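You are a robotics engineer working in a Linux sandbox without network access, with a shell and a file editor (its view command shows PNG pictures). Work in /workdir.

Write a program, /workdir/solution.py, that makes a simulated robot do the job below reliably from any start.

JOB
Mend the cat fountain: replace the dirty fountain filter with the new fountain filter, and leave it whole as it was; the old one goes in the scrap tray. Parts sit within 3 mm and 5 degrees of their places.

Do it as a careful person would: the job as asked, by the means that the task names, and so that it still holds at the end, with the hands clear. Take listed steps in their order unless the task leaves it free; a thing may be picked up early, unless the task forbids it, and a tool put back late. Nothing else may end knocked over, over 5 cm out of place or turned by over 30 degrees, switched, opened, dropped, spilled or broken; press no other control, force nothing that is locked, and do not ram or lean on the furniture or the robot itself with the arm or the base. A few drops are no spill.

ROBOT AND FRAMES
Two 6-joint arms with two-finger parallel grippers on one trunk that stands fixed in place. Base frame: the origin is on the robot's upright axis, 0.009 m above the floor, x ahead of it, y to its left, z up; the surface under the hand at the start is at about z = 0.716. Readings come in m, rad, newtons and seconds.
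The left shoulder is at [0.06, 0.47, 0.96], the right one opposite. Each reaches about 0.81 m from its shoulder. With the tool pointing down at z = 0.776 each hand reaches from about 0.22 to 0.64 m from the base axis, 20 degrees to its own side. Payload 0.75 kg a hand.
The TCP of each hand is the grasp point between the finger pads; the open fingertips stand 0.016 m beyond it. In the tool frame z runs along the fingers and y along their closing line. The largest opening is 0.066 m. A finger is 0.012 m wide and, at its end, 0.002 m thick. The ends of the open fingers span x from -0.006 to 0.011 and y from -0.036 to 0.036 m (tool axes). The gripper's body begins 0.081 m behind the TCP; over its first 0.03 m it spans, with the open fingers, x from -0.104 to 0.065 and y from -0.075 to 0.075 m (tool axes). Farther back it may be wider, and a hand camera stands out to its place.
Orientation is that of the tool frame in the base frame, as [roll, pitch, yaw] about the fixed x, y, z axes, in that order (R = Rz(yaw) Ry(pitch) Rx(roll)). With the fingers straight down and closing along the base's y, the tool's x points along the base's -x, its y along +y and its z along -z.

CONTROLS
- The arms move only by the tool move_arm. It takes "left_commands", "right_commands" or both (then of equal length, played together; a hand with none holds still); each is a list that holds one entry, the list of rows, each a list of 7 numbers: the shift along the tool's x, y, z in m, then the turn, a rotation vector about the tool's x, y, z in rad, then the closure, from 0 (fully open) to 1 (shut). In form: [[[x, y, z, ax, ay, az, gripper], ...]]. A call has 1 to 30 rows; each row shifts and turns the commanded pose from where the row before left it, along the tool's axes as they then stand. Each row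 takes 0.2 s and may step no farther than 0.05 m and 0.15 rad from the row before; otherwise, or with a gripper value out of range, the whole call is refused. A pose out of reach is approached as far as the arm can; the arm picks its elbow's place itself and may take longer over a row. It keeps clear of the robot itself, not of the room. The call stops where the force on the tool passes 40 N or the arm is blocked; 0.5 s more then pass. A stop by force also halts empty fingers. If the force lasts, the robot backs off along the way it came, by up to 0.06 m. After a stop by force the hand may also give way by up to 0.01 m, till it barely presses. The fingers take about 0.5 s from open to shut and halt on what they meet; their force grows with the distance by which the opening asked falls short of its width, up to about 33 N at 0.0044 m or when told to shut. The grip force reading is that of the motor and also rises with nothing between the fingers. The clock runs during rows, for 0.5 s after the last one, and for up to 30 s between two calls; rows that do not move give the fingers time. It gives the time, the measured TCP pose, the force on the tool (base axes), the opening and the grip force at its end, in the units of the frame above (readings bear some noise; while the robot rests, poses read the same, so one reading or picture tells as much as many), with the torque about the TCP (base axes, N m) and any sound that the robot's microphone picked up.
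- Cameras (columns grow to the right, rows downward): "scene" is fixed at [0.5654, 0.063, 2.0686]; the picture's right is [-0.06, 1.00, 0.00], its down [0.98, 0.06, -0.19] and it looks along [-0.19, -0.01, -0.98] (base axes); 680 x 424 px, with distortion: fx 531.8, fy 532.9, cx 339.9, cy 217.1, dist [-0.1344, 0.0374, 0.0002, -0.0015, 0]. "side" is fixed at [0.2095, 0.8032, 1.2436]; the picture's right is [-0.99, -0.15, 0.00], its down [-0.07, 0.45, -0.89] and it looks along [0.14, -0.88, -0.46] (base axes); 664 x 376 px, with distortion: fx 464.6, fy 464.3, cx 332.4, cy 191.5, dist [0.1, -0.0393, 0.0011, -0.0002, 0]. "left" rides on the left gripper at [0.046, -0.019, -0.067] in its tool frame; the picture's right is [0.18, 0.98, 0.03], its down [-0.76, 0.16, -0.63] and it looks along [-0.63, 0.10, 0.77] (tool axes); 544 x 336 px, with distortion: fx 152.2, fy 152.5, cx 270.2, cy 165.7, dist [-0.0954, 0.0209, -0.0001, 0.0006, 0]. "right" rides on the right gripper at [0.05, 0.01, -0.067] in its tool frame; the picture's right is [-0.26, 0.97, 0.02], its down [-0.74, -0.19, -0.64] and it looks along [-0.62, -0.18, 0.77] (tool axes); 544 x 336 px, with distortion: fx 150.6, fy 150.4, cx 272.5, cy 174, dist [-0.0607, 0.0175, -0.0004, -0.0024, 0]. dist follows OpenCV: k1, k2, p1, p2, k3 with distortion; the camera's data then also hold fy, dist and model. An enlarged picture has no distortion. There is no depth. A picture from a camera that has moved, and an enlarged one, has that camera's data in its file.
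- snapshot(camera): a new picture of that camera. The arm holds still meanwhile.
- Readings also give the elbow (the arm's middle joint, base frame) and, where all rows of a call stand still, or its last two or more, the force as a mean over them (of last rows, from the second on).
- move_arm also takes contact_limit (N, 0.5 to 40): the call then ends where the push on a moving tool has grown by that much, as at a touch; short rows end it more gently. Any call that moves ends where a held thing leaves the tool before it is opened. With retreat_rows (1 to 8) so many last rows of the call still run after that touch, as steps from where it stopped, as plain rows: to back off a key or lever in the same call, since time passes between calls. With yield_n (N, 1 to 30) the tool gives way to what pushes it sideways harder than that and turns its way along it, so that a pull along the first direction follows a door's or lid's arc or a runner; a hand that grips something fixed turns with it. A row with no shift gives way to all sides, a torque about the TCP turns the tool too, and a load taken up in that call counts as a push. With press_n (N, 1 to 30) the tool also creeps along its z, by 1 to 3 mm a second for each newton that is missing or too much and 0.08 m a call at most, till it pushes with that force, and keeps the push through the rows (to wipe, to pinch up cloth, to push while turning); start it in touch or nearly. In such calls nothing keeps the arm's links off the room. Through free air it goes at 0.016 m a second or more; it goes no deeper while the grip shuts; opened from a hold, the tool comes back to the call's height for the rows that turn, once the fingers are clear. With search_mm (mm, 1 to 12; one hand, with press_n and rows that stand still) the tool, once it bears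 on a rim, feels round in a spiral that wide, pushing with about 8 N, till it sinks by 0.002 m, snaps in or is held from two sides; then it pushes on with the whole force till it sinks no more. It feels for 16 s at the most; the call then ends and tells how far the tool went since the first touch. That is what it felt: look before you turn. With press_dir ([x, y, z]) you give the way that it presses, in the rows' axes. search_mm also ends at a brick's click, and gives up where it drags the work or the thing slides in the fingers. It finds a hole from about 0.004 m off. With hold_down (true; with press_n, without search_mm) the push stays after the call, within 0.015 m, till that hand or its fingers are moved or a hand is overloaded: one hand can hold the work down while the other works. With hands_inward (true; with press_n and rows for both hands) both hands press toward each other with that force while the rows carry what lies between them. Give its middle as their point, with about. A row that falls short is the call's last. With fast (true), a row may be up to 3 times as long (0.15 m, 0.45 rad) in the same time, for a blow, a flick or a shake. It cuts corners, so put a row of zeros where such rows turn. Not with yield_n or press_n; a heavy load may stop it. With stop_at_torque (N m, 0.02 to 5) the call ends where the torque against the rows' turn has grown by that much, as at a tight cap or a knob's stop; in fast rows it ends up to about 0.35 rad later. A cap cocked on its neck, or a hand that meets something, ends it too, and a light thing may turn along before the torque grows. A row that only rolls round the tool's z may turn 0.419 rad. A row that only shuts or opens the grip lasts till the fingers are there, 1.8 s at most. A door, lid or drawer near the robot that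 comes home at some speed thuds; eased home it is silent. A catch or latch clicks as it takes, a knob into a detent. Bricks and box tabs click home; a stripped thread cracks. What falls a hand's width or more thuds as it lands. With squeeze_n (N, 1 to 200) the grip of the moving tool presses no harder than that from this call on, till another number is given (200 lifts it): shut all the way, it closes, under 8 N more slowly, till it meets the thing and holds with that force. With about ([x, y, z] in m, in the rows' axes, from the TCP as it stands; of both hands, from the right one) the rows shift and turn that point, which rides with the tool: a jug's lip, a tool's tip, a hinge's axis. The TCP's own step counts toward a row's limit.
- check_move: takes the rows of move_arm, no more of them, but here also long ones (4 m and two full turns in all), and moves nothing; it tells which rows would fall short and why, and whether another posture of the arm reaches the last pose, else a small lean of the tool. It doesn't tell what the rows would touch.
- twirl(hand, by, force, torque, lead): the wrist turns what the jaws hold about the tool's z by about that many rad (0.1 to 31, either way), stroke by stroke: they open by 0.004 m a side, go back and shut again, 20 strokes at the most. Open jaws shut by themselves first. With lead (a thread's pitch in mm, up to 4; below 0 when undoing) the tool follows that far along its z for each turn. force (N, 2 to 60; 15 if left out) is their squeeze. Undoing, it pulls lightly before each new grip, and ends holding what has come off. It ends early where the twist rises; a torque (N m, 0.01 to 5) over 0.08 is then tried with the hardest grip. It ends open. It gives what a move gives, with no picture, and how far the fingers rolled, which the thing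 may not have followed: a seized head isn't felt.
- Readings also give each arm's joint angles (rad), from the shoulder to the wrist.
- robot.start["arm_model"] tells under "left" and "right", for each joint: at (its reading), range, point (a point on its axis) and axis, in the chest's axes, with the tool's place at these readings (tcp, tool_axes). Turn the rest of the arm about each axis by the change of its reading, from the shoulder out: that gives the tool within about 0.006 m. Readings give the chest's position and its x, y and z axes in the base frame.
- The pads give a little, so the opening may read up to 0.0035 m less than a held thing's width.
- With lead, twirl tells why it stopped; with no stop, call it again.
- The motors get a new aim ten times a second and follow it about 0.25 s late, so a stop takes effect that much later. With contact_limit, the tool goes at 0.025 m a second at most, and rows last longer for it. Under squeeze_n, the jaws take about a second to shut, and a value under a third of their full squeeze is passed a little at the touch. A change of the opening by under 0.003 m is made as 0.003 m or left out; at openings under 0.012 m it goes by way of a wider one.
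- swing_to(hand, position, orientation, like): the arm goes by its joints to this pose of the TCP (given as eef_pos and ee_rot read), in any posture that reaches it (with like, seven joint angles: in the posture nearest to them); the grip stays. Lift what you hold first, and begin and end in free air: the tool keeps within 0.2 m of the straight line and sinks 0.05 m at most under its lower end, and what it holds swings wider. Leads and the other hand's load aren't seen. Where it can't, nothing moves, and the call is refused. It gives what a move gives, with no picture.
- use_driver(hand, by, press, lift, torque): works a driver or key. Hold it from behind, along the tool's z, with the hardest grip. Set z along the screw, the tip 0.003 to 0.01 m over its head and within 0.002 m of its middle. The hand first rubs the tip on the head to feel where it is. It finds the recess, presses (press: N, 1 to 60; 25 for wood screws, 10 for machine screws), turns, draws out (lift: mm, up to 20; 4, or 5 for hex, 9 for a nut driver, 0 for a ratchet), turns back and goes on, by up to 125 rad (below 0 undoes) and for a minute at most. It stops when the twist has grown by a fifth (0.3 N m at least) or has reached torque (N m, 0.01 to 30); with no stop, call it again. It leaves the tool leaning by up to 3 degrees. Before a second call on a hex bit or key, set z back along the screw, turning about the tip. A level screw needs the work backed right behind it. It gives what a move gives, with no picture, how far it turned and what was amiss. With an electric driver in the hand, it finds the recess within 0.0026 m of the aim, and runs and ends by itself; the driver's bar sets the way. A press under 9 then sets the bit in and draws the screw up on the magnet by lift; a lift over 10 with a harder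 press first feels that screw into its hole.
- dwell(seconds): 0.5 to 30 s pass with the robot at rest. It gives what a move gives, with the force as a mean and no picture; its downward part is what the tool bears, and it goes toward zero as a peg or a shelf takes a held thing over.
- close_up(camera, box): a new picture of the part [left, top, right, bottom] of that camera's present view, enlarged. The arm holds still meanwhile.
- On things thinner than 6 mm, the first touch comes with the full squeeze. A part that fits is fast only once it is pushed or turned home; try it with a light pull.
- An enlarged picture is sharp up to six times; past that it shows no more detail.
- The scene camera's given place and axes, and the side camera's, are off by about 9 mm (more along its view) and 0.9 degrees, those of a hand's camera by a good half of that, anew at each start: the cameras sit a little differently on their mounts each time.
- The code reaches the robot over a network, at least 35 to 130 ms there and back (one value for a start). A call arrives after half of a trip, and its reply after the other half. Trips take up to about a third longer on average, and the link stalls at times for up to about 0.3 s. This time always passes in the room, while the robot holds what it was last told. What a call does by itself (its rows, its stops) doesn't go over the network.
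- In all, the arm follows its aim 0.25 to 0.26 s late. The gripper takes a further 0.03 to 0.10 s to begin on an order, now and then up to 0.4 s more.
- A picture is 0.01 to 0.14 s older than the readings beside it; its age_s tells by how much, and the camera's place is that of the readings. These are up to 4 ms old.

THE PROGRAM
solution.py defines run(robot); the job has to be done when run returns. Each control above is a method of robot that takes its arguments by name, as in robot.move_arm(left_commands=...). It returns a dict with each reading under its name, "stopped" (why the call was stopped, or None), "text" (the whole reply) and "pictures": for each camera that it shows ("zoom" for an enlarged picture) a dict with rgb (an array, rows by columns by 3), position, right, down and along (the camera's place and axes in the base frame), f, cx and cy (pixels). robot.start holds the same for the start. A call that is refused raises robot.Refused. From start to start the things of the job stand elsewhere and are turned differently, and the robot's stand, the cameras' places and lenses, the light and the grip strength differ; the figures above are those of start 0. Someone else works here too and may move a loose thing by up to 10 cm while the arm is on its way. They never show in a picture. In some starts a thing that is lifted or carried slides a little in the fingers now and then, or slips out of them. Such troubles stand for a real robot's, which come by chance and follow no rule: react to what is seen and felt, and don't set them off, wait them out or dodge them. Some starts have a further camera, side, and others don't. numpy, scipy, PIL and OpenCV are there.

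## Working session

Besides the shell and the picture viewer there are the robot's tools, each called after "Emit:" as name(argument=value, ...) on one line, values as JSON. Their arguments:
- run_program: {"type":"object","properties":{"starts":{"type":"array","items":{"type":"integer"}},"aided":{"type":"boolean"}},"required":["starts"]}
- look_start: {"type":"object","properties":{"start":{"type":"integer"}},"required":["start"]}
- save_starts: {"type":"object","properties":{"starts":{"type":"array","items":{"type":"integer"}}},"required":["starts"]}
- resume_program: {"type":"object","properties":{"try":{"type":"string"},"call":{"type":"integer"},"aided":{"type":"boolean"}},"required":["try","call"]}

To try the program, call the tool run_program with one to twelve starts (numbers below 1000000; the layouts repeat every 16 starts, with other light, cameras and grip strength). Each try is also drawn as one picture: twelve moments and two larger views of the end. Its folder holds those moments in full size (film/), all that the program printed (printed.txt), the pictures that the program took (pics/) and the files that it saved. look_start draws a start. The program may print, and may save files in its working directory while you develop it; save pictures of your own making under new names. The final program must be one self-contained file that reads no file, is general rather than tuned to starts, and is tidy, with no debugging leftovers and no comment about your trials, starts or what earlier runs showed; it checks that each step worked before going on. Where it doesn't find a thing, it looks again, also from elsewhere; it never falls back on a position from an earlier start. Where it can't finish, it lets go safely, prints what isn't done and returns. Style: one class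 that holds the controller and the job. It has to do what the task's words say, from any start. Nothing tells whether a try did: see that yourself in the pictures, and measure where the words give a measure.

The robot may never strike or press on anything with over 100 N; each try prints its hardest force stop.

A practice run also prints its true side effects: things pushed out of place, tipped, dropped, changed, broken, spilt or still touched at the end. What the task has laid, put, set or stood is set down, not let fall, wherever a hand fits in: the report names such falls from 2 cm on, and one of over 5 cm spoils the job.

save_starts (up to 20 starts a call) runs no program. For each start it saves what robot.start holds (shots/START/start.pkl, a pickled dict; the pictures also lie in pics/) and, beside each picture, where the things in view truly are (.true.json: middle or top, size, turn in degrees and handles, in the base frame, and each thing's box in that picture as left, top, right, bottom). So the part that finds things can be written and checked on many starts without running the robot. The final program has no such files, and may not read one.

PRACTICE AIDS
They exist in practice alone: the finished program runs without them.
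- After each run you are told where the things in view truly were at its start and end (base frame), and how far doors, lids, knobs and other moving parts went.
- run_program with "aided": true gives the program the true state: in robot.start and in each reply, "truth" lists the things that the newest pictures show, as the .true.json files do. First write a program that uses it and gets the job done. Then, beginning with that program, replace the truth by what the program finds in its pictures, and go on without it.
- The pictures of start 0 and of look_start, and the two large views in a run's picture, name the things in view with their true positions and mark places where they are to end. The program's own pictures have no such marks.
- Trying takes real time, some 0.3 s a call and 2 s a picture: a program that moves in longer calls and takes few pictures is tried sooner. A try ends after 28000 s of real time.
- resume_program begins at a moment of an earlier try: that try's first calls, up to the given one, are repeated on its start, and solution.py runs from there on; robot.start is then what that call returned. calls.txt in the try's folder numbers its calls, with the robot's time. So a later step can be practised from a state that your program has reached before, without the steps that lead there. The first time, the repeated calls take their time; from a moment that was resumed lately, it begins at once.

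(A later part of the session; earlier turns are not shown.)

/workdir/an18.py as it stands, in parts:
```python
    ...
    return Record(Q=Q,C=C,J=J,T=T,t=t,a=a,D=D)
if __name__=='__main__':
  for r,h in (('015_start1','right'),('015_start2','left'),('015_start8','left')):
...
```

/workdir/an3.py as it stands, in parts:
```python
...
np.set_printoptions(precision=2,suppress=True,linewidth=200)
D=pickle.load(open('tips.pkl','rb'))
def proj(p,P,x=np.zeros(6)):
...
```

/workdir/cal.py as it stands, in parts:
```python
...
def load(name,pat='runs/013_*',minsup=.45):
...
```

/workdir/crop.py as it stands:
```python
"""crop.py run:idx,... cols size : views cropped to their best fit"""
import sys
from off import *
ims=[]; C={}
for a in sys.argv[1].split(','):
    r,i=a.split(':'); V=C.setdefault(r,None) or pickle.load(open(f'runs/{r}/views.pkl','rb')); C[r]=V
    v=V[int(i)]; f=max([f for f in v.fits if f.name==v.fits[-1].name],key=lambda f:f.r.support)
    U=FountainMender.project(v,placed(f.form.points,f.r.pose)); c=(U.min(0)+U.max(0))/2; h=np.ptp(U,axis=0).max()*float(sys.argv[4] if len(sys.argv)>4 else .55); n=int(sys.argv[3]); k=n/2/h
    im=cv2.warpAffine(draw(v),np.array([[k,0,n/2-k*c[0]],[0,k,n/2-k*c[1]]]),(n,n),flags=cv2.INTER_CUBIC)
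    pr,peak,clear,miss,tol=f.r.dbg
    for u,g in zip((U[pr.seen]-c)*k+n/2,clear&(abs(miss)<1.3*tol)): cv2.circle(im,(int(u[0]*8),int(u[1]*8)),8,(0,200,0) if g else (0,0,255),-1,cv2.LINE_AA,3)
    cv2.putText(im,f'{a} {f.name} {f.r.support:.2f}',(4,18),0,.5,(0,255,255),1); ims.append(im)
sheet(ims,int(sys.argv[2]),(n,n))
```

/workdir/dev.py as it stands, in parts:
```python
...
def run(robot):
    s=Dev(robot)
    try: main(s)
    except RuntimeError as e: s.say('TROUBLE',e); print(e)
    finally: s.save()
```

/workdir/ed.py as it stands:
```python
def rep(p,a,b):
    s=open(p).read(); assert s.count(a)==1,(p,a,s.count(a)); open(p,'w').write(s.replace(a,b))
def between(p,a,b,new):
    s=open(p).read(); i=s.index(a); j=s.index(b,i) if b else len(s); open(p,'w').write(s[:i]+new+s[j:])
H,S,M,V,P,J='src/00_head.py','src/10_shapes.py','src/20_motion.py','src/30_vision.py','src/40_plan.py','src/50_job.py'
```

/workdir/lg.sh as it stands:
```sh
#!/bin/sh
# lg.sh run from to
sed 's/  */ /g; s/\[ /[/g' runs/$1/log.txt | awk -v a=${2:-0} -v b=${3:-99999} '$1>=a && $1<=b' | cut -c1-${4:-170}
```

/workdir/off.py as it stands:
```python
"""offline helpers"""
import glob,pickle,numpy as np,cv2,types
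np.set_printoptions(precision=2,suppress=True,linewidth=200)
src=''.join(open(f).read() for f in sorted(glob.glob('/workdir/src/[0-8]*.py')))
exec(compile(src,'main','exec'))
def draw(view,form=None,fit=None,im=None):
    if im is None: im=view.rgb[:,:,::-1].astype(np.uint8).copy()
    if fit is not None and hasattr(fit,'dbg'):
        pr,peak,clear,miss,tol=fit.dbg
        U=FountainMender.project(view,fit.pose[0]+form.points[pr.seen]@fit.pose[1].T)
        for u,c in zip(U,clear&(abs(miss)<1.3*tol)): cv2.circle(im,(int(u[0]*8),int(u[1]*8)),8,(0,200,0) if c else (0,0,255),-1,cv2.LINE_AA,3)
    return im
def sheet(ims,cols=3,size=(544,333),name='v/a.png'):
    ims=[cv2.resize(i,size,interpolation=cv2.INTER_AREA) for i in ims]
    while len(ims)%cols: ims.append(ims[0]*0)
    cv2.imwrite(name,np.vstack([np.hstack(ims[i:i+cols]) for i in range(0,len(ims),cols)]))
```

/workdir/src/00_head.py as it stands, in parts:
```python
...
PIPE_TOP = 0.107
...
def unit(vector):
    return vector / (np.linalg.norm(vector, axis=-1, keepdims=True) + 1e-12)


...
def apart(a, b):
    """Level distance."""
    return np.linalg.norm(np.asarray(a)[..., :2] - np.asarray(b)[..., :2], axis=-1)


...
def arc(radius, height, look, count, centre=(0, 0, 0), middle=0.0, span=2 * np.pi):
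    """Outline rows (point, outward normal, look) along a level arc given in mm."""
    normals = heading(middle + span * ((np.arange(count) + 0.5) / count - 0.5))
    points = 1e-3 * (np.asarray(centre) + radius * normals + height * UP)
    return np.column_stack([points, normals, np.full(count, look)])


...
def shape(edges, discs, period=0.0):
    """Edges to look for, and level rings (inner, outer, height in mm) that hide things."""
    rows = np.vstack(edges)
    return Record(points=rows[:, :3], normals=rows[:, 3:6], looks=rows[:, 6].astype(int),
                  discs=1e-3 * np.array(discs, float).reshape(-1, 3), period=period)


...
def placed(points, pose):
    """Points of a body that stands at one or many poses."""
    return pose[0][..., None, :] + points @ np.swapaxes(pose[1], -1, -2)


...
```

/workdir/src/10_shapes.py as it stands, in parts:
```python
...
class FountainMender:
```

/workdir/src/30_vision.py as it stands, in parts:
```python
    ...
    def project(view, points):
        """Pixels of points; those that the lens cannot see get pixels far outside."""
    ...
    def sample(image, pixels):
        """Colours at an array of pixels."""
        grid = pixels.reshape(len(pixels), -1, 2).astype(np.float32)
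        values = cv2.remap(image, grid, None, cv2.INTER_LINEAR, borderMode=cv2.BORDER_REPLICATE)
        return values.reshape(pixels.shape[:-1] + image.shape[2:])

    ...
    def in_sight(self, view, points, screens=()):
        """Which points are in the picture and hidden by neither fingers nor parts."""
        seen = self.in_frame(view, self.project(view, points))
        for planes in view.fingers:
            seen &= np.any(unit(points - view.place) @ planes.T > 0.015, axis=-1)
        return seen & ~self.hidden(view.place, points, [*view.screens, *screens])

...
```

```bash
cd /workdir && python3 crop.py 019_start5:46,019_start5:50,019_start5:56,019_start5:57,019_start5:69,019_start5:73,019_start5:75,019_start5:79,019_start5:105,019_start5:112,019_start5:138,019_start5:144 6 320 1.6; ./lg.sh 019_start5 500 700 150 | grep -E " tip | IN |HEIGHT|MISHAP|PLAN|see" | tr '\n' ';' | cut -c1-2500;echo; ./lg.sh 019_start5 180 310 150 | grep -E "see|PLAN"
```

```text
525.8 see 158 COVER 0.96/0.84 COVER 0.95/0.85 COVER 0.96/0.84 d [4.5 0.1 0.1] skew [0.4 -2. ];531.1 PLAN cover left cost 4.0 [24. 92. -1.5] [357. -15. 793.1];543.2 see 172 FILLED 0.86/0.90 FILLED 0.86/0.90 FILLED 0.86/0.90 d [4.1 5.1 -5.6] skew [-1.7 -3. ];549.2 see 173 COVER 0.89/0.92 COVER 0.74/0.92 COVER 0.89/0.92 d [-2.9 3.7 -4.7] skew [1.1 -2.1];552.5 see 174 COVER 0.93/0.85 COVER 0.96/0.85 COVER 0.96/0.85 d [0.3 2.6 0.1] skew [0.4 -1.9];554.1 see 175 COVER 0.92/0.82 COVER 0.92/0.82 d [0.2 0.9 0. ] skew [0.1 -1.8];555.4 see 176 COVER 0.89/0.81 COVER 0.88/0.81 d [0.2 0.1 -0.1] skew [0.1 -1.8];556.6 see 177 COVER 0.93/0.81 COVER 0.93/0.81 d [0.1 0. -0.1] skew [0.1 -1.8];570.5 tip 181 0.42/0.40 d [0. 0. 0.];573.5 tip 183 0.55/0.67 d [0. 0. 0.];576.3 tip 185 0.35/1.00 d [0. 0. 0.];579.2 tip 187 0.39/0.73 d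 [0. 0. 0.];583.8 tip 188 0.65/1.00 d [-2.5 -1.7 0. ];583.8 IN [1.5 0.9 24.6] [0. 0. 0.];591.2 HEIGHT [1.3 1.4 7.3];595.2 see 189 COVERED 0.88/0.85 COVERED 0.86/0.84 COVERED 0.89/0.85 d [-2.6 0.8 5.9] skew [1.2 0.2];598.2 see 190 COVERED 0.91/0.88 COVERED 0.88/0.88 COVERED 0.91/0.88 d [-1.1 1.9 -0.3] skew [1.2 0.4];600.3 see 191 COVERED 0.83/0.83 COVERED 0.85/0.83 COVERED 0.86/0.83 d [2.5 -2.4 -0. ] skew [1.1 0.7];602.0 see 192 COVERED 0.86/0.78 COVERED 0.86/0.78 d [1.5 -1.6 -0.4] skew [1. 0.8];603.2 see 193 COVERED 0.90/0.78 COVERED 0.91/0.78 d [0.1 0.2 0.4] skew [1. 0.8];614.7 see 194 COVERED 0.88/0.83 COVERED 0.89/0.84 COVERED 0.89/0.84 d [-0.1 -1.9 -4.5] skew [-1.2 -2.2];614.7 PLAN flower spout left cost 3.7 [24. -98.7 -128.5] [360. -14.1 815.6];627.1 see 195 COVERED 0.85/0.89 COVERED 0.86/0.90 COVERED 0.85/0.90 d [-1.7 -3.4 2. ] skew [0.3 -1.2];630.5 see 196 SPOUT 0.32/1.00 SPOUT 0.35/1.00 SPOUT 0.31/1.00 d [0. 0. 0.] skew [0.3 -1.2];630.5 MISHAP the flower spout is not seen as it should be;641.2 PLAN flower spout left cost 3.9 [24. -99.9 -129.5] [357.6 -18.8 820.1];653.9 see 208 COVERED 0.85/0.87 COVERED 0.87/0.87 COVERED 0.86/0.87 d [0.5 1.3 -2.1] skew [0.2 -1.2];658.3 see 209 SPOUT 1.00/1.00 SPOUT 1.00/1.00 SPOUT 1.00/1.00 d [-1.5 -7.1 2.8] skew [-0.5 -0.1];661.3 see 210 SPOUT 1.00/1.00 SPOUT 1.00/1.00 SPOUT 1.00/1.00 d [2.8 2.7 -3.7] skew [0.1 -0.3];663.1 see 211 SPOUT 1.00/0.90 SPOUT 1.00/0.90 d [2.1 0.2 -1.2] skew [0.6 -0.4];664.3 see 212 SPOUT 1.00/0.94 SPOUT 1.00/0.94 d [0.9 -0.4 -0.1] skew [0.6 0. ];676.4 see 215 SPOUT 1.00/0.77 COVERED 0.83/0.58 COVERED 0.83/0.58 d [0.4 -1. 0.2] skew [0.3 -1.7];679.2 see 216 SPOUT 0.98/0.77 COVERED 0.83/0.

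182.1 see 36 FILTER 1.00/0.96 FILTER 1.00/0.96 FILTER 1.00/0.96 d [-3.1 -5.3 -0.2] skew [1.9 1.6]
182.1 see 37 TRAY 1.00/0.79 TRAY 1.00/0.79 TRAY 1.00/0.79 d [-1.2 -0.8 0.5] skew [2. 2.1]
182.1 PLAN new filter left cost 4.2 [24. -100.8 -118.9] [352.1 -13.5 752.6]
199.1 see 38 EMPTY 0.84/0.86 EMPTY 0.86/0.86 EMPTY 0.87/0.86 d [3.4 -1.5 8.4] skew [-0.5 -0.9]
201.8 see 39 FILTER 0.98/1.00 FILTER 0.99/1.00 FILTER 0.99/1.00 d [-0.4 -0.9 -3. ] skew [0.7 -0.8]
204.8 see 40 FILTER 0.96/0.94 FILTER 0.95/0.94 FILTER 0.96/0.94 d [0.5 -0.6 -0.6] skew [1.1 -0.6]
206.4 see 41 FILTER 0.95/0.89 FILTER 0.94/0.89 d [0.2 -0.3 -0.3] skew [1.2 -0.5]
207.6 see 42 FILTER 0.96/0.89 FILTER 0.96/0.89 d [0.2 -0.2 0.2] skew [1.1 -0.5]
218.3 see 45 FILTER 0.91/0.74 EMPTY 0.92/0.48 EMPTY 0.93/0.48 d [0.6 0.8 0.1] skew [-0.2 -1.3]
221.3 see 47 FILTER 0.89/0.74 EMPTY 0.92/0.48 EMPTY 0.93/0.48 d [0.7 -0.8 -0.1] skew [-0. -1.5]
224.2 see 49 FILTER 0.90/0.74 EMPTY 0.94/0.47 EMPTY 0.93/0.47 d [0.9 -1.1 -0.1] skew [-0.1 -1.5]
227.0 see 51 FILTER 0.88/0.73 EMPTY 0.93/0.47 EMPTY 0.93/0.47 d [0.6 -1. -0. ] skew [-0. -1.5]
229.8 see 53 FILTER 0.89/0.74 EMPTY 0.92/0.47 EMPTY 0.93/0.47 d [0.4 -1.3 -0.2] skew [-0. -1.6]
232.7 see 55 FILTER 0.87/0.74 EMPTY 0.92/0.48 EMPTY 0.93/0.48 d [1. -1.1 0.1] skew [-0. -1.7]
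263.6 see 58 FILLED 0.92/0.83 FILLED 0.91/0.83 FILLED 0.91/0.82 d [1.9 -0.7 -0.1] skew [-0.3 -1.7]
263.6 PLAN cover left cost 3.9 [24. 93.5 2.9] [357.1 -15. 789.7]
275.9 see 59 FILLED 0.85/0.91 FILLED 0.86/0.91 FILLED 0.86/0.91 d [3.8 4.8 -2.1] skew [-1.5 -3. ]
282.2 see 60 COVER 0.94/0.91 COVER 0.91/0.91 COVER 0.95/0.91 d [-0.4 -2.6 -0.2] skew [1.3 -2. ]
285.4 see 61 COVER 0.93/0.85 COVER 0.92/0.86 COVER 0.92/0.85 d [0.5 2.4 0.4] skew [0.4 -1.8]
287.1 see 62 COVER 0.91/0.80 COVER 0.91/0.80 d [0.2 1. -0.2] skew [0.1 -1.9]
288.3 see 63 COVER 0.91/0.81 COVER 0.91/0.81 d [-0. 0. 0.5] skew [-0. -1.9]
289.5 see 64 COVER 0.90/0.80 COVER 0.89/0.80 d [0.1 -0.1 -0.2] skew [0.1 -1.8]
290.7 see 65 COVER 0.91/0.81 COVER 0.92/0.81 d [-0. 0.1 0.1] skew [-0. -1.9]
```

View /workdir/v/a.png

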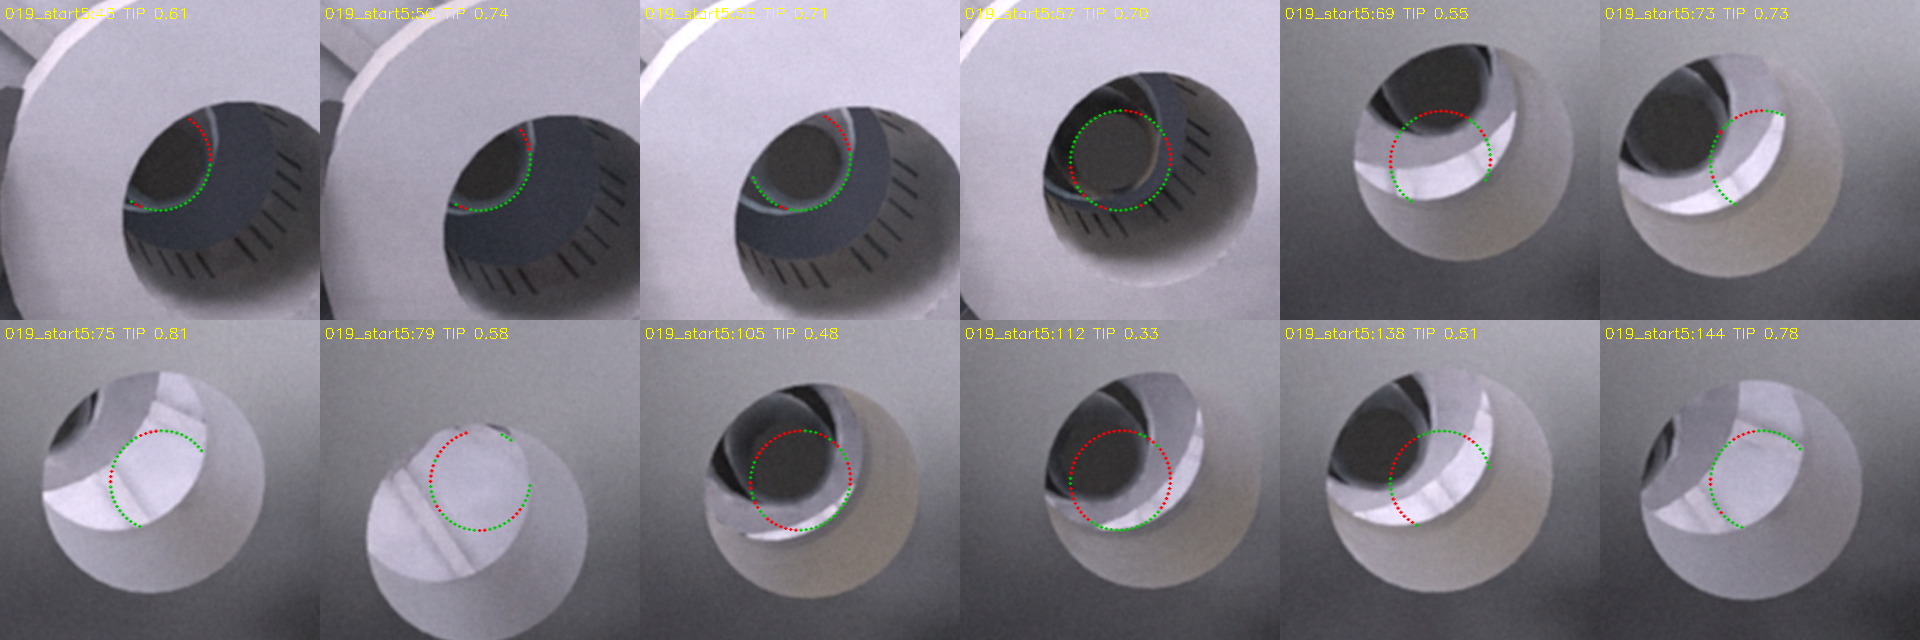

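```bash
cd /workdir && cat > tipset.py <<'EOF'
from off import *
D=[]
for r in sorted(glob.glob('runs/01[3-9]_start*')+glob.glob('runs/0[2-9]*_start*')):
    try: V=pickle.load(open(r+'/views.pkl','rb'))
    except Exception as e: print(r,e); continue
    n=0
    for v in V:
        if v.fits and v.fits[-1].name=='TIP' and v.screens:
            v.run=r[5:]; D.append(v); n+=1
    print(r,n,end='; ')
pickle.dump(D,open('tips.pkl','wb')); print(len(D))
EOF
python3 tipset.py; cat > tipshow.py <<'EOF'
import sys
from off import *
D=pickle.load(open('tips.pkl','rb'))
def crop(v,n=160,marks=()):
    form,pose=v.screens[-1]; top=form.discs[:,2].max()
    U=FountainMender.project(v,placed(arc(8.5,top*1e3,0,30)[:,:3],pose)); c=(U.min(0)+U.max(0))/2; k=n/np.ptp(U,axis=0).max()/1.05
    im=cv2.warpAffine(draw(v),np.array([[k,0,n/2-k*c[0]],[0,k,n/2-k*c[1]]]),(n,n),flags=cv2.INTER_CUBIC)
    for P,col in marks:
        for u in (FountainMender.project(v,P)-c)*k+n/2: cv2.circle(im,(int(u[0]*8),int(u[1]*8)),7,col,-1,cv2.LINE_AA,3)
    return im
if __name__=='__main__':
    ims=[]; last=None
    for i,v in enumerate(D):
        key=(v.run,v.tag)
        nxt=(D[i+1].run,D[i+1].tag) if i+1<len(D) else None
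        if key!=last or key!=nxt:
            im=crop(v); cv2.putText(im,f'{i} {v.run[1:3]}s{v.run[9:]} {v.tag[:3]}',(2,12),0,.4,(0,255,255),1); ims.append(im)
        last=key
    sheet(ims,12,(160,160))
EOF
python3 tipshow.py
```

```text
runs/013_start0 0; runs/013_start13 0; runs/013_start2 0; runs/013_start3 0; runs/013_start5 0; runs/013_start8 0; runs/014_start0 0; runs/014_start13 12; runs/014_start2 0; runs/014_start3 11; runs/015_start0 17; runs/015_start1 63; runs/015_start2 12; runs/015_start5 54; runs/015_start6 22; runs/015_start8 6; runs/016_start0 0; runs/016_start1 21; runs/017_start1 0; runs/018_start0 0; runs/018_start1 43; runs/019_start0 40; runs/019_start1 6; runs/019_start5 34; 341
```

View /workdir/v/a.png

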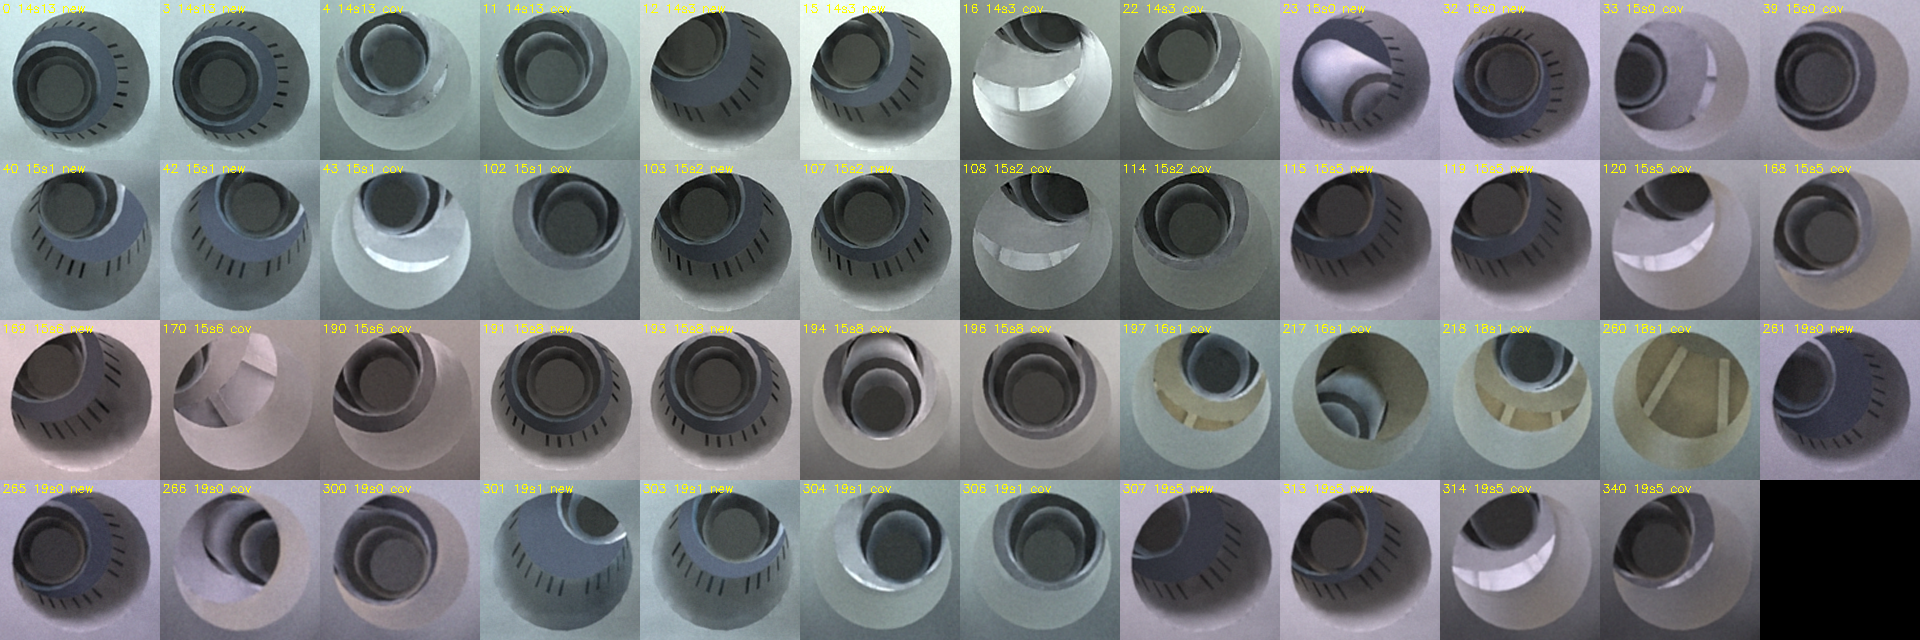

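```bash
cd /workdir && cat > tip2.py <<'EOF'
from tipshow import *
F=FountainMender.__new__(FountainMender)
ims=[]
for i in [3,11,32,39,102,107,114,168,193,196,265,300,303,306,313,340,4,22,33,43,108,120,266,314]:
    v=D[i]; form,pose=v.screens[-1]; f=v.fits[-1]
    top=pose[0]+0.026*pose[1][:,2]; z=f.pose[0][2]+PIPE_TOP
    c=top+(top-v.place)*(z-top[2])/(top-v.place)[2]
    g=np.arange(-100,101)*1e-4; P=np.stack([*np.meshgrid(g,g),np.zeros((201,201))],-1)+c
    im=F.sample(v.rgb,F.project(v,P)); m=F.in_sight(v,P)
    im=np.clip(im*1.8,0,255); im[~m]*=(1,.7,.7); im=cv2.resize(im[:,:,::-1].astype(np.uint8),(240,240))
    cv2.putText(im,f'{i} h{(top[2]-z)*1e3:.0f} a{np.degrees(np.arccos(unit(v.place-top)[2])):.0f}',(2,12),0,.4,(0,255,255),1); ims.append(im)
sheet(ims,8,(240,240))
EOF
python3 tip2.py
```

```text
(no output)
```

View /workdir/v/a.png

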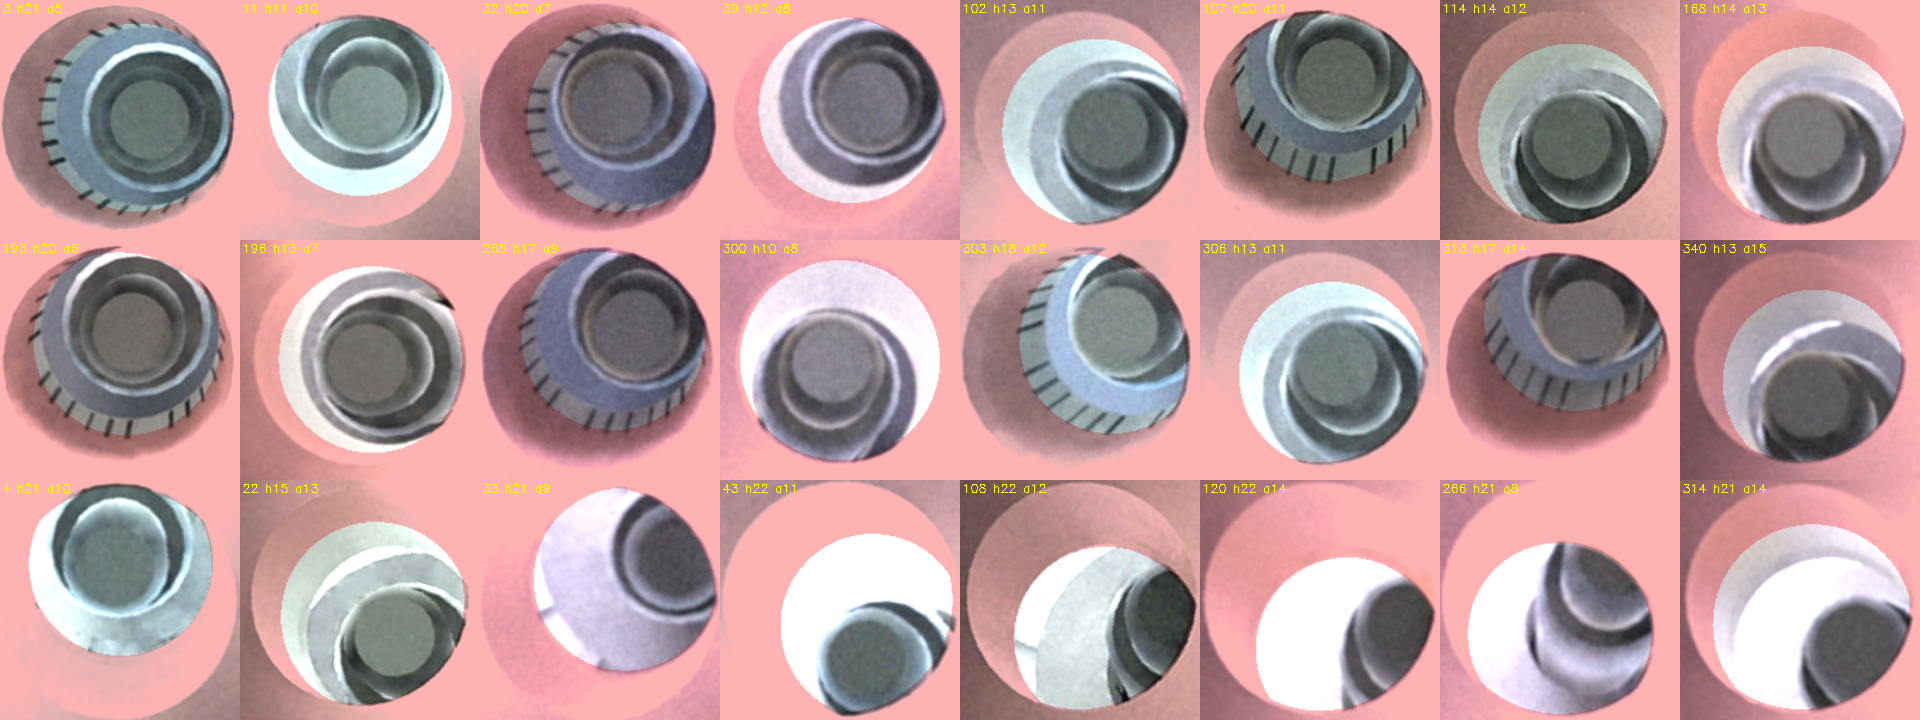

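```bash
cd /workdir && cat > tip3.py <<'EOF'
from tipshow import *
import time
F=FountainMender.__new__(FountainMender)
FACE=np.vstack([arc(r,0,0,int(7*r)+1)[:,:3] for r in (0.5,1.3,2.0,2.6,3.1)])
RING=arc(3.8,0,0,32)[:,:3]
def detect(v):
    form,pose=v.screens[-1]; f=v.fits[-1]
    top=pose[0]+0.026*pose[1][:,2]; z=f.pose[0][2]+PIPE_TOP
    c=top+(top-v.place)*(z-top[2])/(top-v.place)[2]
    image=np.log(cv2.GaussianBlur(v.rgb.astype(np.float32),(0,0),1.0)+5)
    hub=np.median(F.sample(image,F.project(v,placed(arc(11,26,0,30)[:,:3],pose))),axis=0)
    spots=c+np.mgrid[-0.009:0.009:0.0002,-0.009:0.009:0.0002,0:1].reshape(3,-1).T
    face=spots[:,None]+FACE; seen=F.in_sight(v,face); ok=seen.mean(1)>0.3
    spots,face,seen=spots[ok],face[ok],seen[ok]
    col=F.sample(image,F.project(v,face)); mu=(col*seen[...,None]).sum(1)/seen.sum(1)[:,None]
    dev=np.sqrt(np.mean((col-mu[:,None])**2,2))
    even=(np.clip(1.5-dev/0.03,-1,1)*seen).mean(1)
    ring=spots[:,None]+RING; rs=F.in_sight(v,ring)
    rdev=np.sqrt(np.mean((F.sample(image,F.project(v,ring))-mu[:,None])**2,2))
    edge=(np.clip(rdev/0.03-1.5,-1,1)*rs).mean(1)
    rel=mu-hub; dark=rel.mean(1); tint=rel[:,2]-rel[:,0]
    s=even+0.5*edge-3*np.maximum(dark+0.3,0)-5*np.maximum(np.abs(tint)-0.12,0)
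    i=s.argmax(); return spots[i],s[i],even[i],edge[i],dark[i],tint[i],seen[i].mean()
if __name__=='__main__':
    t=time.time(); R=[detect(v) for v in D]; print((time.time()-t)/len(D))
    A=np.array([r[1:] for r in R]); print(np.percentile(A,[1,10,25,50,75,90,99],axis=0))
    order=np.argsort(A[:,0]); sel=eval('order['+sys.argv[1]+']'); ims=[]
    for i in sel:
        r=R[i]; im=crop(D[i],160,[(r[0]+arc(3.3,0,0,16)[:,:3],(0,255,0))])
        cv2.putText(im,f'{i} {r[1]:.2f} e{r[2]:.2f} r{r[3]:.2f}',(2,12),0,.4,(0,255,255),1); cv2.putText(im,f'd{r[4]:.2f} t{r[5]:.2f} v{r[6]:.2f}',(2,155),0,.4,(0,255,255),1); ims.append(im)
    sheet(ims,12,(160,160))
EOF
python3 tip3.py "0:180:3"
```

```text
0.28470315891277054
[[-1.87 -0.36  0.02 -1.17 -0.39  0.31]
 [-0.52 -0.08  0.2  -1.04 -0.14  0.34]
 [ 0.19  0.12  0.38 -0.87 -0.07  0.53]
 [ 0.58  0.41  0.69 -0.72 -0.04  1.  ]
 [ 1.07  0.65  0.92 -0.54 -0.02  1.  ]
 [ 1.2   0.76  0.99 -0.29  0.01  1.  ]
 [ 1.3   0.84  1.    0.54  0.14  1.  ]]
```

View /workdir/v/a.png

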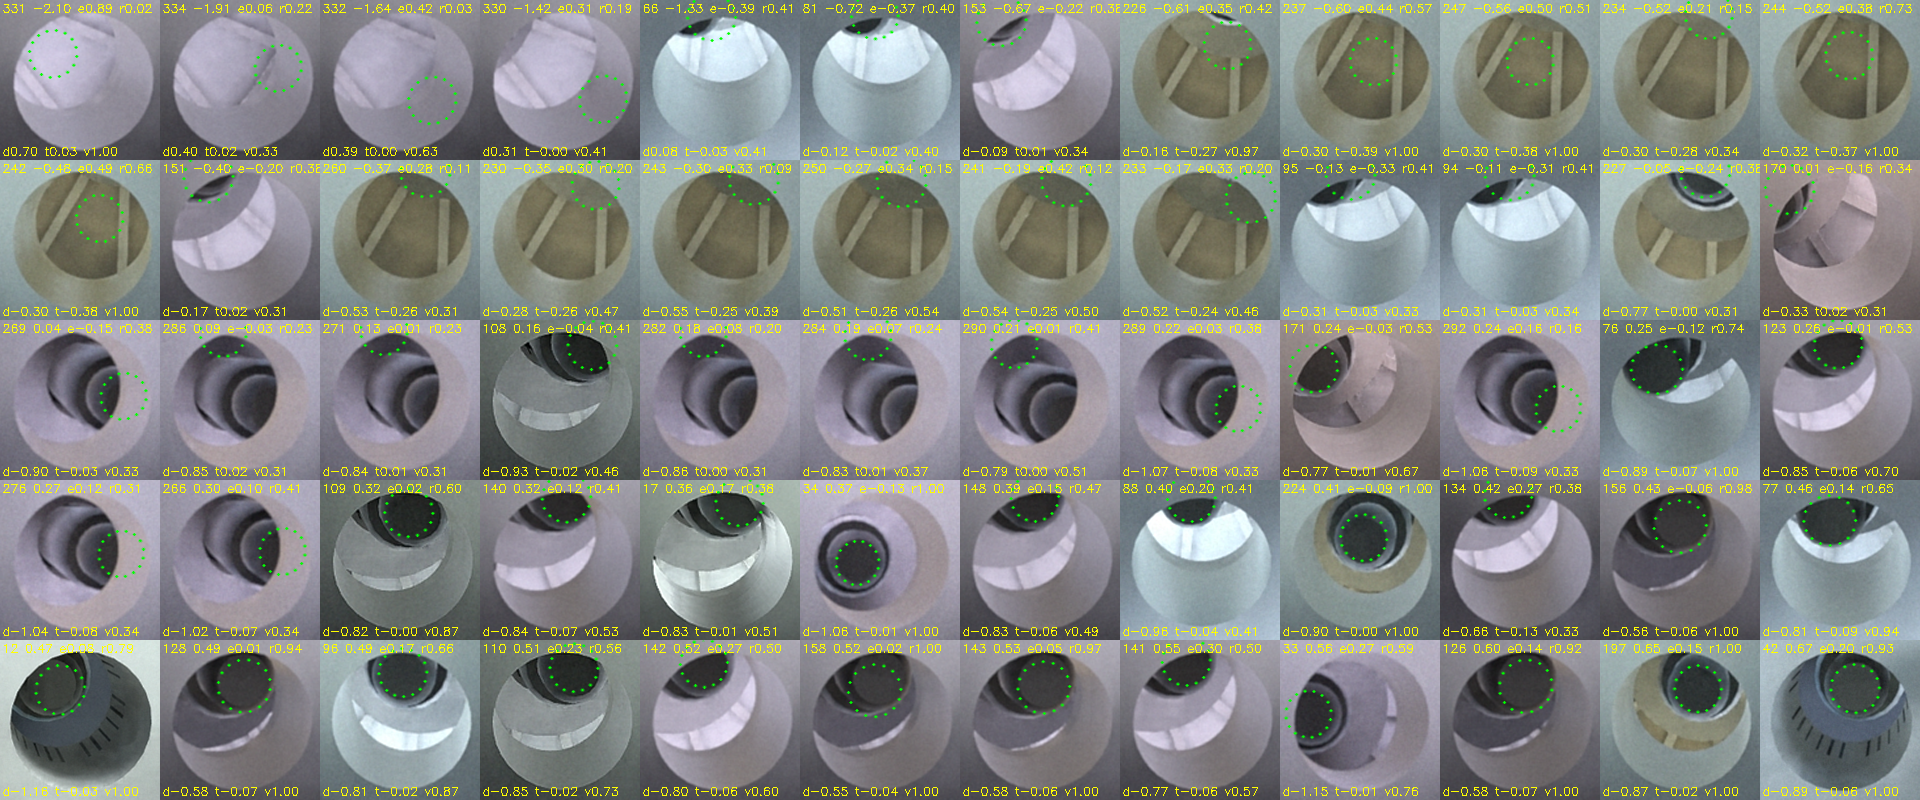

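```bash
cd /workdir && cat > tip4.py <<'EOF'
from tipshow import *
import time
F=FountainMender.__new__(FountainMender)
def detect(v,radii=(0.6,1.4,2.1,2.8),rings=(3.6,4.0),sig=0.03,we=0.5,blur=1.0):
    FACE=np.vstack([arc(r,0,0,int(7*r)+1)[:,:3] for r in radii]); RING=np.vstack([arc(r,0,0,24)[:,:3] for r in rings])
    form,pose=v.screens[-1]; f=v.fits[-1]
    top=pose[0]+0.026*pose[1][:,2]; z=f.pose[0][2]+PIPE_TOP
    c=top+(top-v.place)*(z-top[2])/(top-v.place)[2]
    image=np.log(cv2.GaussianBlur(v.rgb.astype(np.float32),(0,0),blur)+5)
    image-=np.median(F.sample(image,F.project(v,placed(arc(11,26,0,30)[:,:3],pose))),axis=0)
    spots=c+np.mgrid[-0.01:0.01:0.0002,-0.01:0.01:0.0002,0:1].reshape(3,-1).T
    pts=spots[:,None]+np.vstack([FACE,RING]); inner=np.arange(pts.shape[1])<len(FACE)
    seen=F.in_sight(v,pts); col=F.sample(image,F.project(v,pts))
    w=(seen&inner)[...,None]; mu=(col*w).sum(1)/(w.sum(1)+1e-9)
    unlike=np.clip(np.sqrt(np.mean((col-mu[:,None])**2,2))/sig-1.5,-1,1)*seen
    even=-unlike[:,inner].mean(1); edge=unlike[:,~inner].mean(1)
    dark=mu.mean(1); tint=mu[:,2]-mu[:,0]
    s=even+we*edge-3*np.maximum(dark+0.3,0)-5*np.maximum(np.abs(tint+0.03)-0.1,0)
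    i=s.argmax(); k=np.exp((s-s[i])/0.03)*(apart(spots,spots[i])<0.001)
    return k@spots/k.sum(),s[i],even[i],edge[i],dark[i],tint[i],seen[i][inner].mean()
def ev(idx,**k):
    R={i:detect(D[i],**k) for i in idx}
    d=[apart(R[i][0],R[i+1][0]) for i in idx if i+1 in R and D[i].run==D[i+1].run and 0<D[i+1].time-D[i].time<3.5 and min(R[i][1],R[i+1][1])>0.45]
    print(k,len(d),np.percentile(d,[25,50,75,90,100])*1e3,np.percentile([r[1] for r in R.values()],[10,25,50,75])); return R
if __name__=='__main__':
    if sys.argv[1]=='ev':
        idx=[i for i in range(len(D)) if i<43 or 103<=i<135 or 169<=i<200 or 261<=i<266 or 301<=i<316]
        for k in [{},dict(rings=(3.6,)),dict(radii=(0.6,1.4,2.2,3.0)),dict(sig=0.02),dict(sig=.05),dict(we=1.0),dict(blur=1.5,sig=0.02)]: ev(idx,**k)
    else:
        R=ev(range(len(D))); A=np.array([R[i][1] for i in range(len(D))])
        order=np.argsort(A); sel=eval('order['+sys.argv[1]+']'); ims=[]
        for i in sel:
            r=R[i]; im=crop(D[i],160,[(r[0]+arc(3.3,0,0,16)[:,:3],(0,255,0))])
            cv2.putText(im,f'{i} {r[1]:.2f} e{r[2]:.2f} r{r[3]:.2f}',(2,12),0,.4,(0,255,255),1); cv2.putText(im,f'd{r[4]:.2f} t{r[5]:.2f} v{r[6]:.2f}',(2,155),0,.4,(0,255,255),1); ims.append(im)
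        sheet(ims,12,(160,160))
EOF
(python3 tip4.py ev > tip_ev.txt &) ; python3 tip4.py "30:150:2"; sleep 200; cat tip_ev.txt
```

```text
{} 161 [ 0.24  0.36  0.57  0.93 10.14] [-0.26  0.27  0.74  1.26]
```

View /workdir/v/a.png

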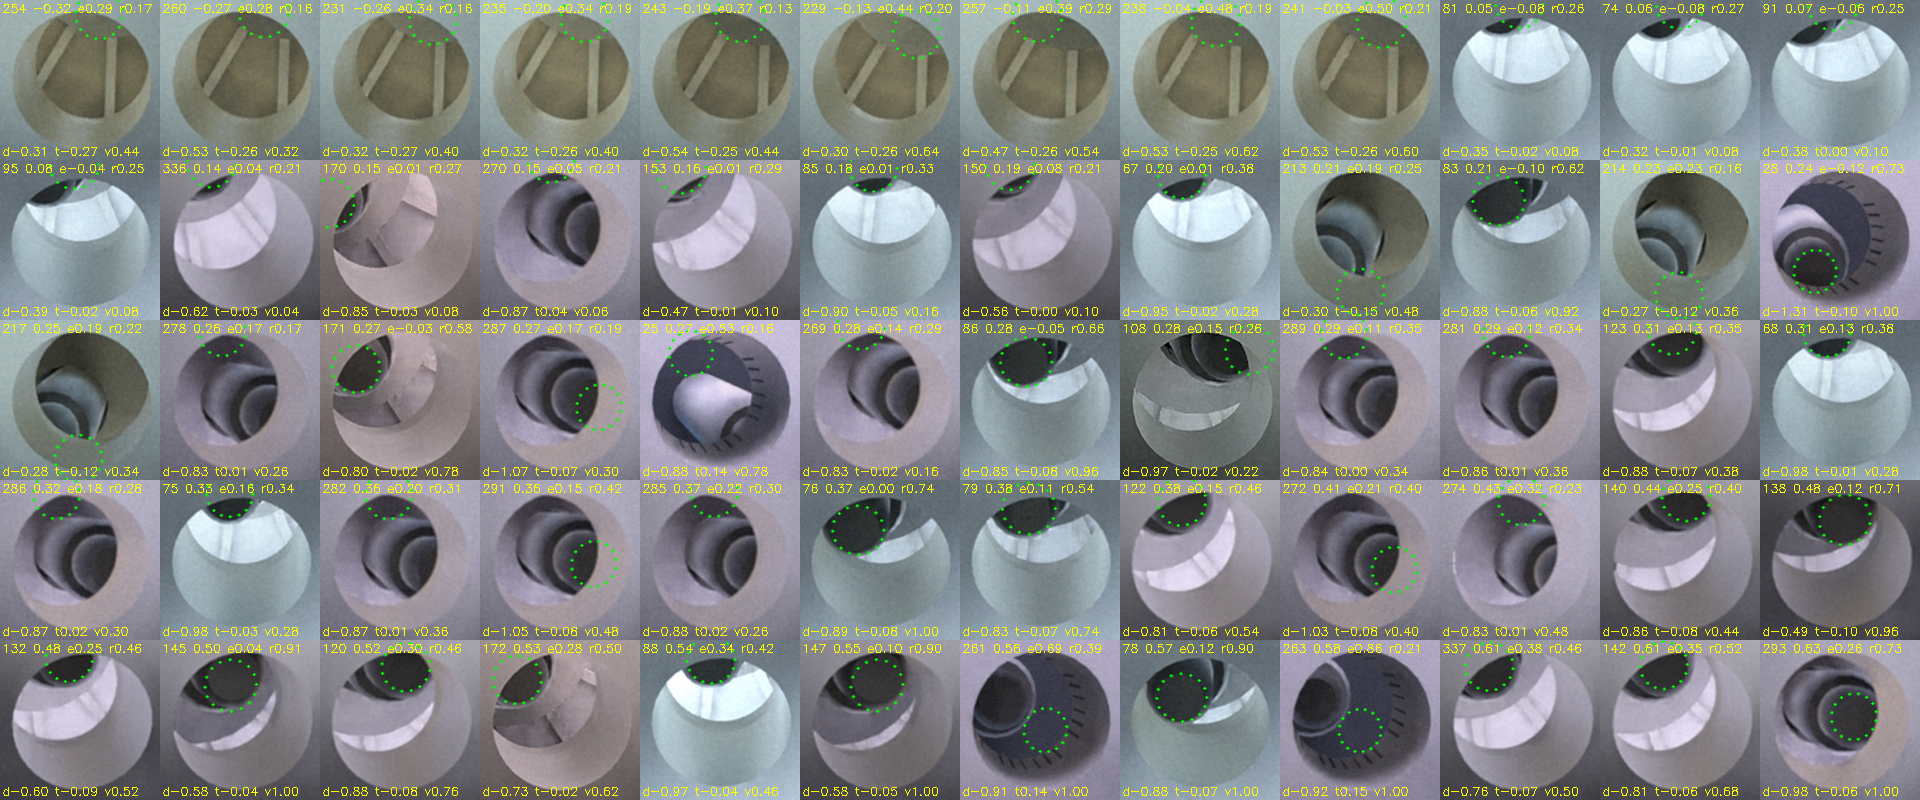

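```bash
cd /workdir && pkill -f tip4.py; cat tip_ev.txt; python3 - <<'EOF'
from ed import *
between('tip4.py','def detect','def ev','''def detect(v,r0=2.9,r1=3.5,r2=4.1,sig=0.03,we=0.5,blur=1.0):
    form,pose=v.screens[-1]; f=v.fits[-1]
    top=pose[0]+0.026*pose[1][:,2]; z=f.pose[0][2]+PIPE_TOP
    c=top+(top-v.place)*(z-top[2])/(top-v.place)[2]
    image=np.log(cv2.GaussianBlur(v.rgb.astype(np.float32),(0,0),blur)+5)
    image-=np.median(F.sample(image,F.project(v,placed(arc(11,26,0,30)[:,:3],pose))),axis=0)
    plane=c+np.moveaxis(np.mgrid[-70:71,-70:71,0:1][...,0],0,-1)*0.0002
    colours=np.where(F.in_sight(v,plane)[...,None],F.sample(image,F.project(v,plane)),np.nan)
    W=np.lib.stride_tricks.sliding_window_view(colours,(41,41),(0,1))[...,::2,::2]
    radii=np.hypot(*np.mgrid[-20:21:2,-20:21:2])*0.2
    face,ring=W[...,radii<r0],W[...,(radii>r1)&(radii<r2)]
    share=np.isfinite(face).mean((2,3)); ok=share>0.25
    face,ring,spots=face[ok],ring[ok],plane[20:-20,20:-20][ok]
    mu=np.nanmedian(face[...,::3],axis=2)
    even,edge=(np.nan_to_num(np.clip(np.linalg.norm(x-mu[...,None],axis=1)/sig/1.73-1.5,-1,1)).mean(1) for x in (face,ring)); even=-even
    dark=mu.mean(1); tint=mu[:,2]-mu[:,0]
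    s=even+we*edge-3*np.maximum(dark+0.3,0)-8*np.maximum(np.abs(tint+0.05)-0.07,0)
    i=s.argmax(); k=np.exp((s-s[i])/0.03)*(apart(spots,spots[i])<0.001)
    return k@spots/k.sum(),s[i],even[i],edge[i],dark[i],tint[i],share[ok][i]
''')
EOF
(python3 -u tip4.py ev > tip_ev.txt &) ; time python3 tip4.py "30:150:2"; sleep 100; cat tip_ev.txt
```

```text
{} 79 [ 0.25  0.36  0.57  1.25 10.14] [0.41 0.67 1.1  1.27]
{'rings': (3.6,)} 80 [ 0.23  0.38  0.62  1.2  10.21] [0.42 0.67 1.11 1.3 ]
{'radii': (0.6, 1.4, 2.2, 3.0)} 76 [0.25 0.36 0.55 1.32 8.51] [0.36 0.57 1.02 1.21]
{'sig': 0.02} 67 [ 0.25  0.38  0.56  0.88 10.08] [0.26 0.49 0.85 1.1 ]
{'sig': 0.05} 90 [0.21 0.33 0.55 0.92 8.56] [0.61 0.94 1.24 1.36]
{'we': 1.0} 89 [ 0.23  0.42  0.58  1.47 10.15] [0.63 0.98 1.54 1.73]
{'blur': 1.5, 'sig': 0.02} 67 [0.22 0.37 0.53 0.87 9.02] [0.27 0.54 0.92 1.16]
{} 160 [0.23 0.38 0.59 0.85 8.3 ] [-0.62  0.27  0.82  1.28]
{} 76 [0.23 0.38 0.52 0.67 8.3 ] [0.35 0.7  1.12 1.29]Traceback (most recent call last):
  File "/workdir/tip4.py", line 30, in <module>
    for k in [{},dict(rings=(3.6,)),dict(radii=(0.6,1.4,2.2,3.0)),dict(sig=0.02),dict(sig=.05),dict(we=1.0),dict(blur=1.5,sig=0.02)]: ev(idx,**k)
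                                                                                                                                      ~~^^^^^^^^^
  File "/workdir/tip4.py", line 24, in ev
    R={i:detect(D[i],**k) for i in idx}
         ~~~~~~^^^^^^^^^^
TypeError: detect() got an unexpected keyword argument 'rings'

real	0m40.380s
user	0m37.258s
sys	0m2.127s
```

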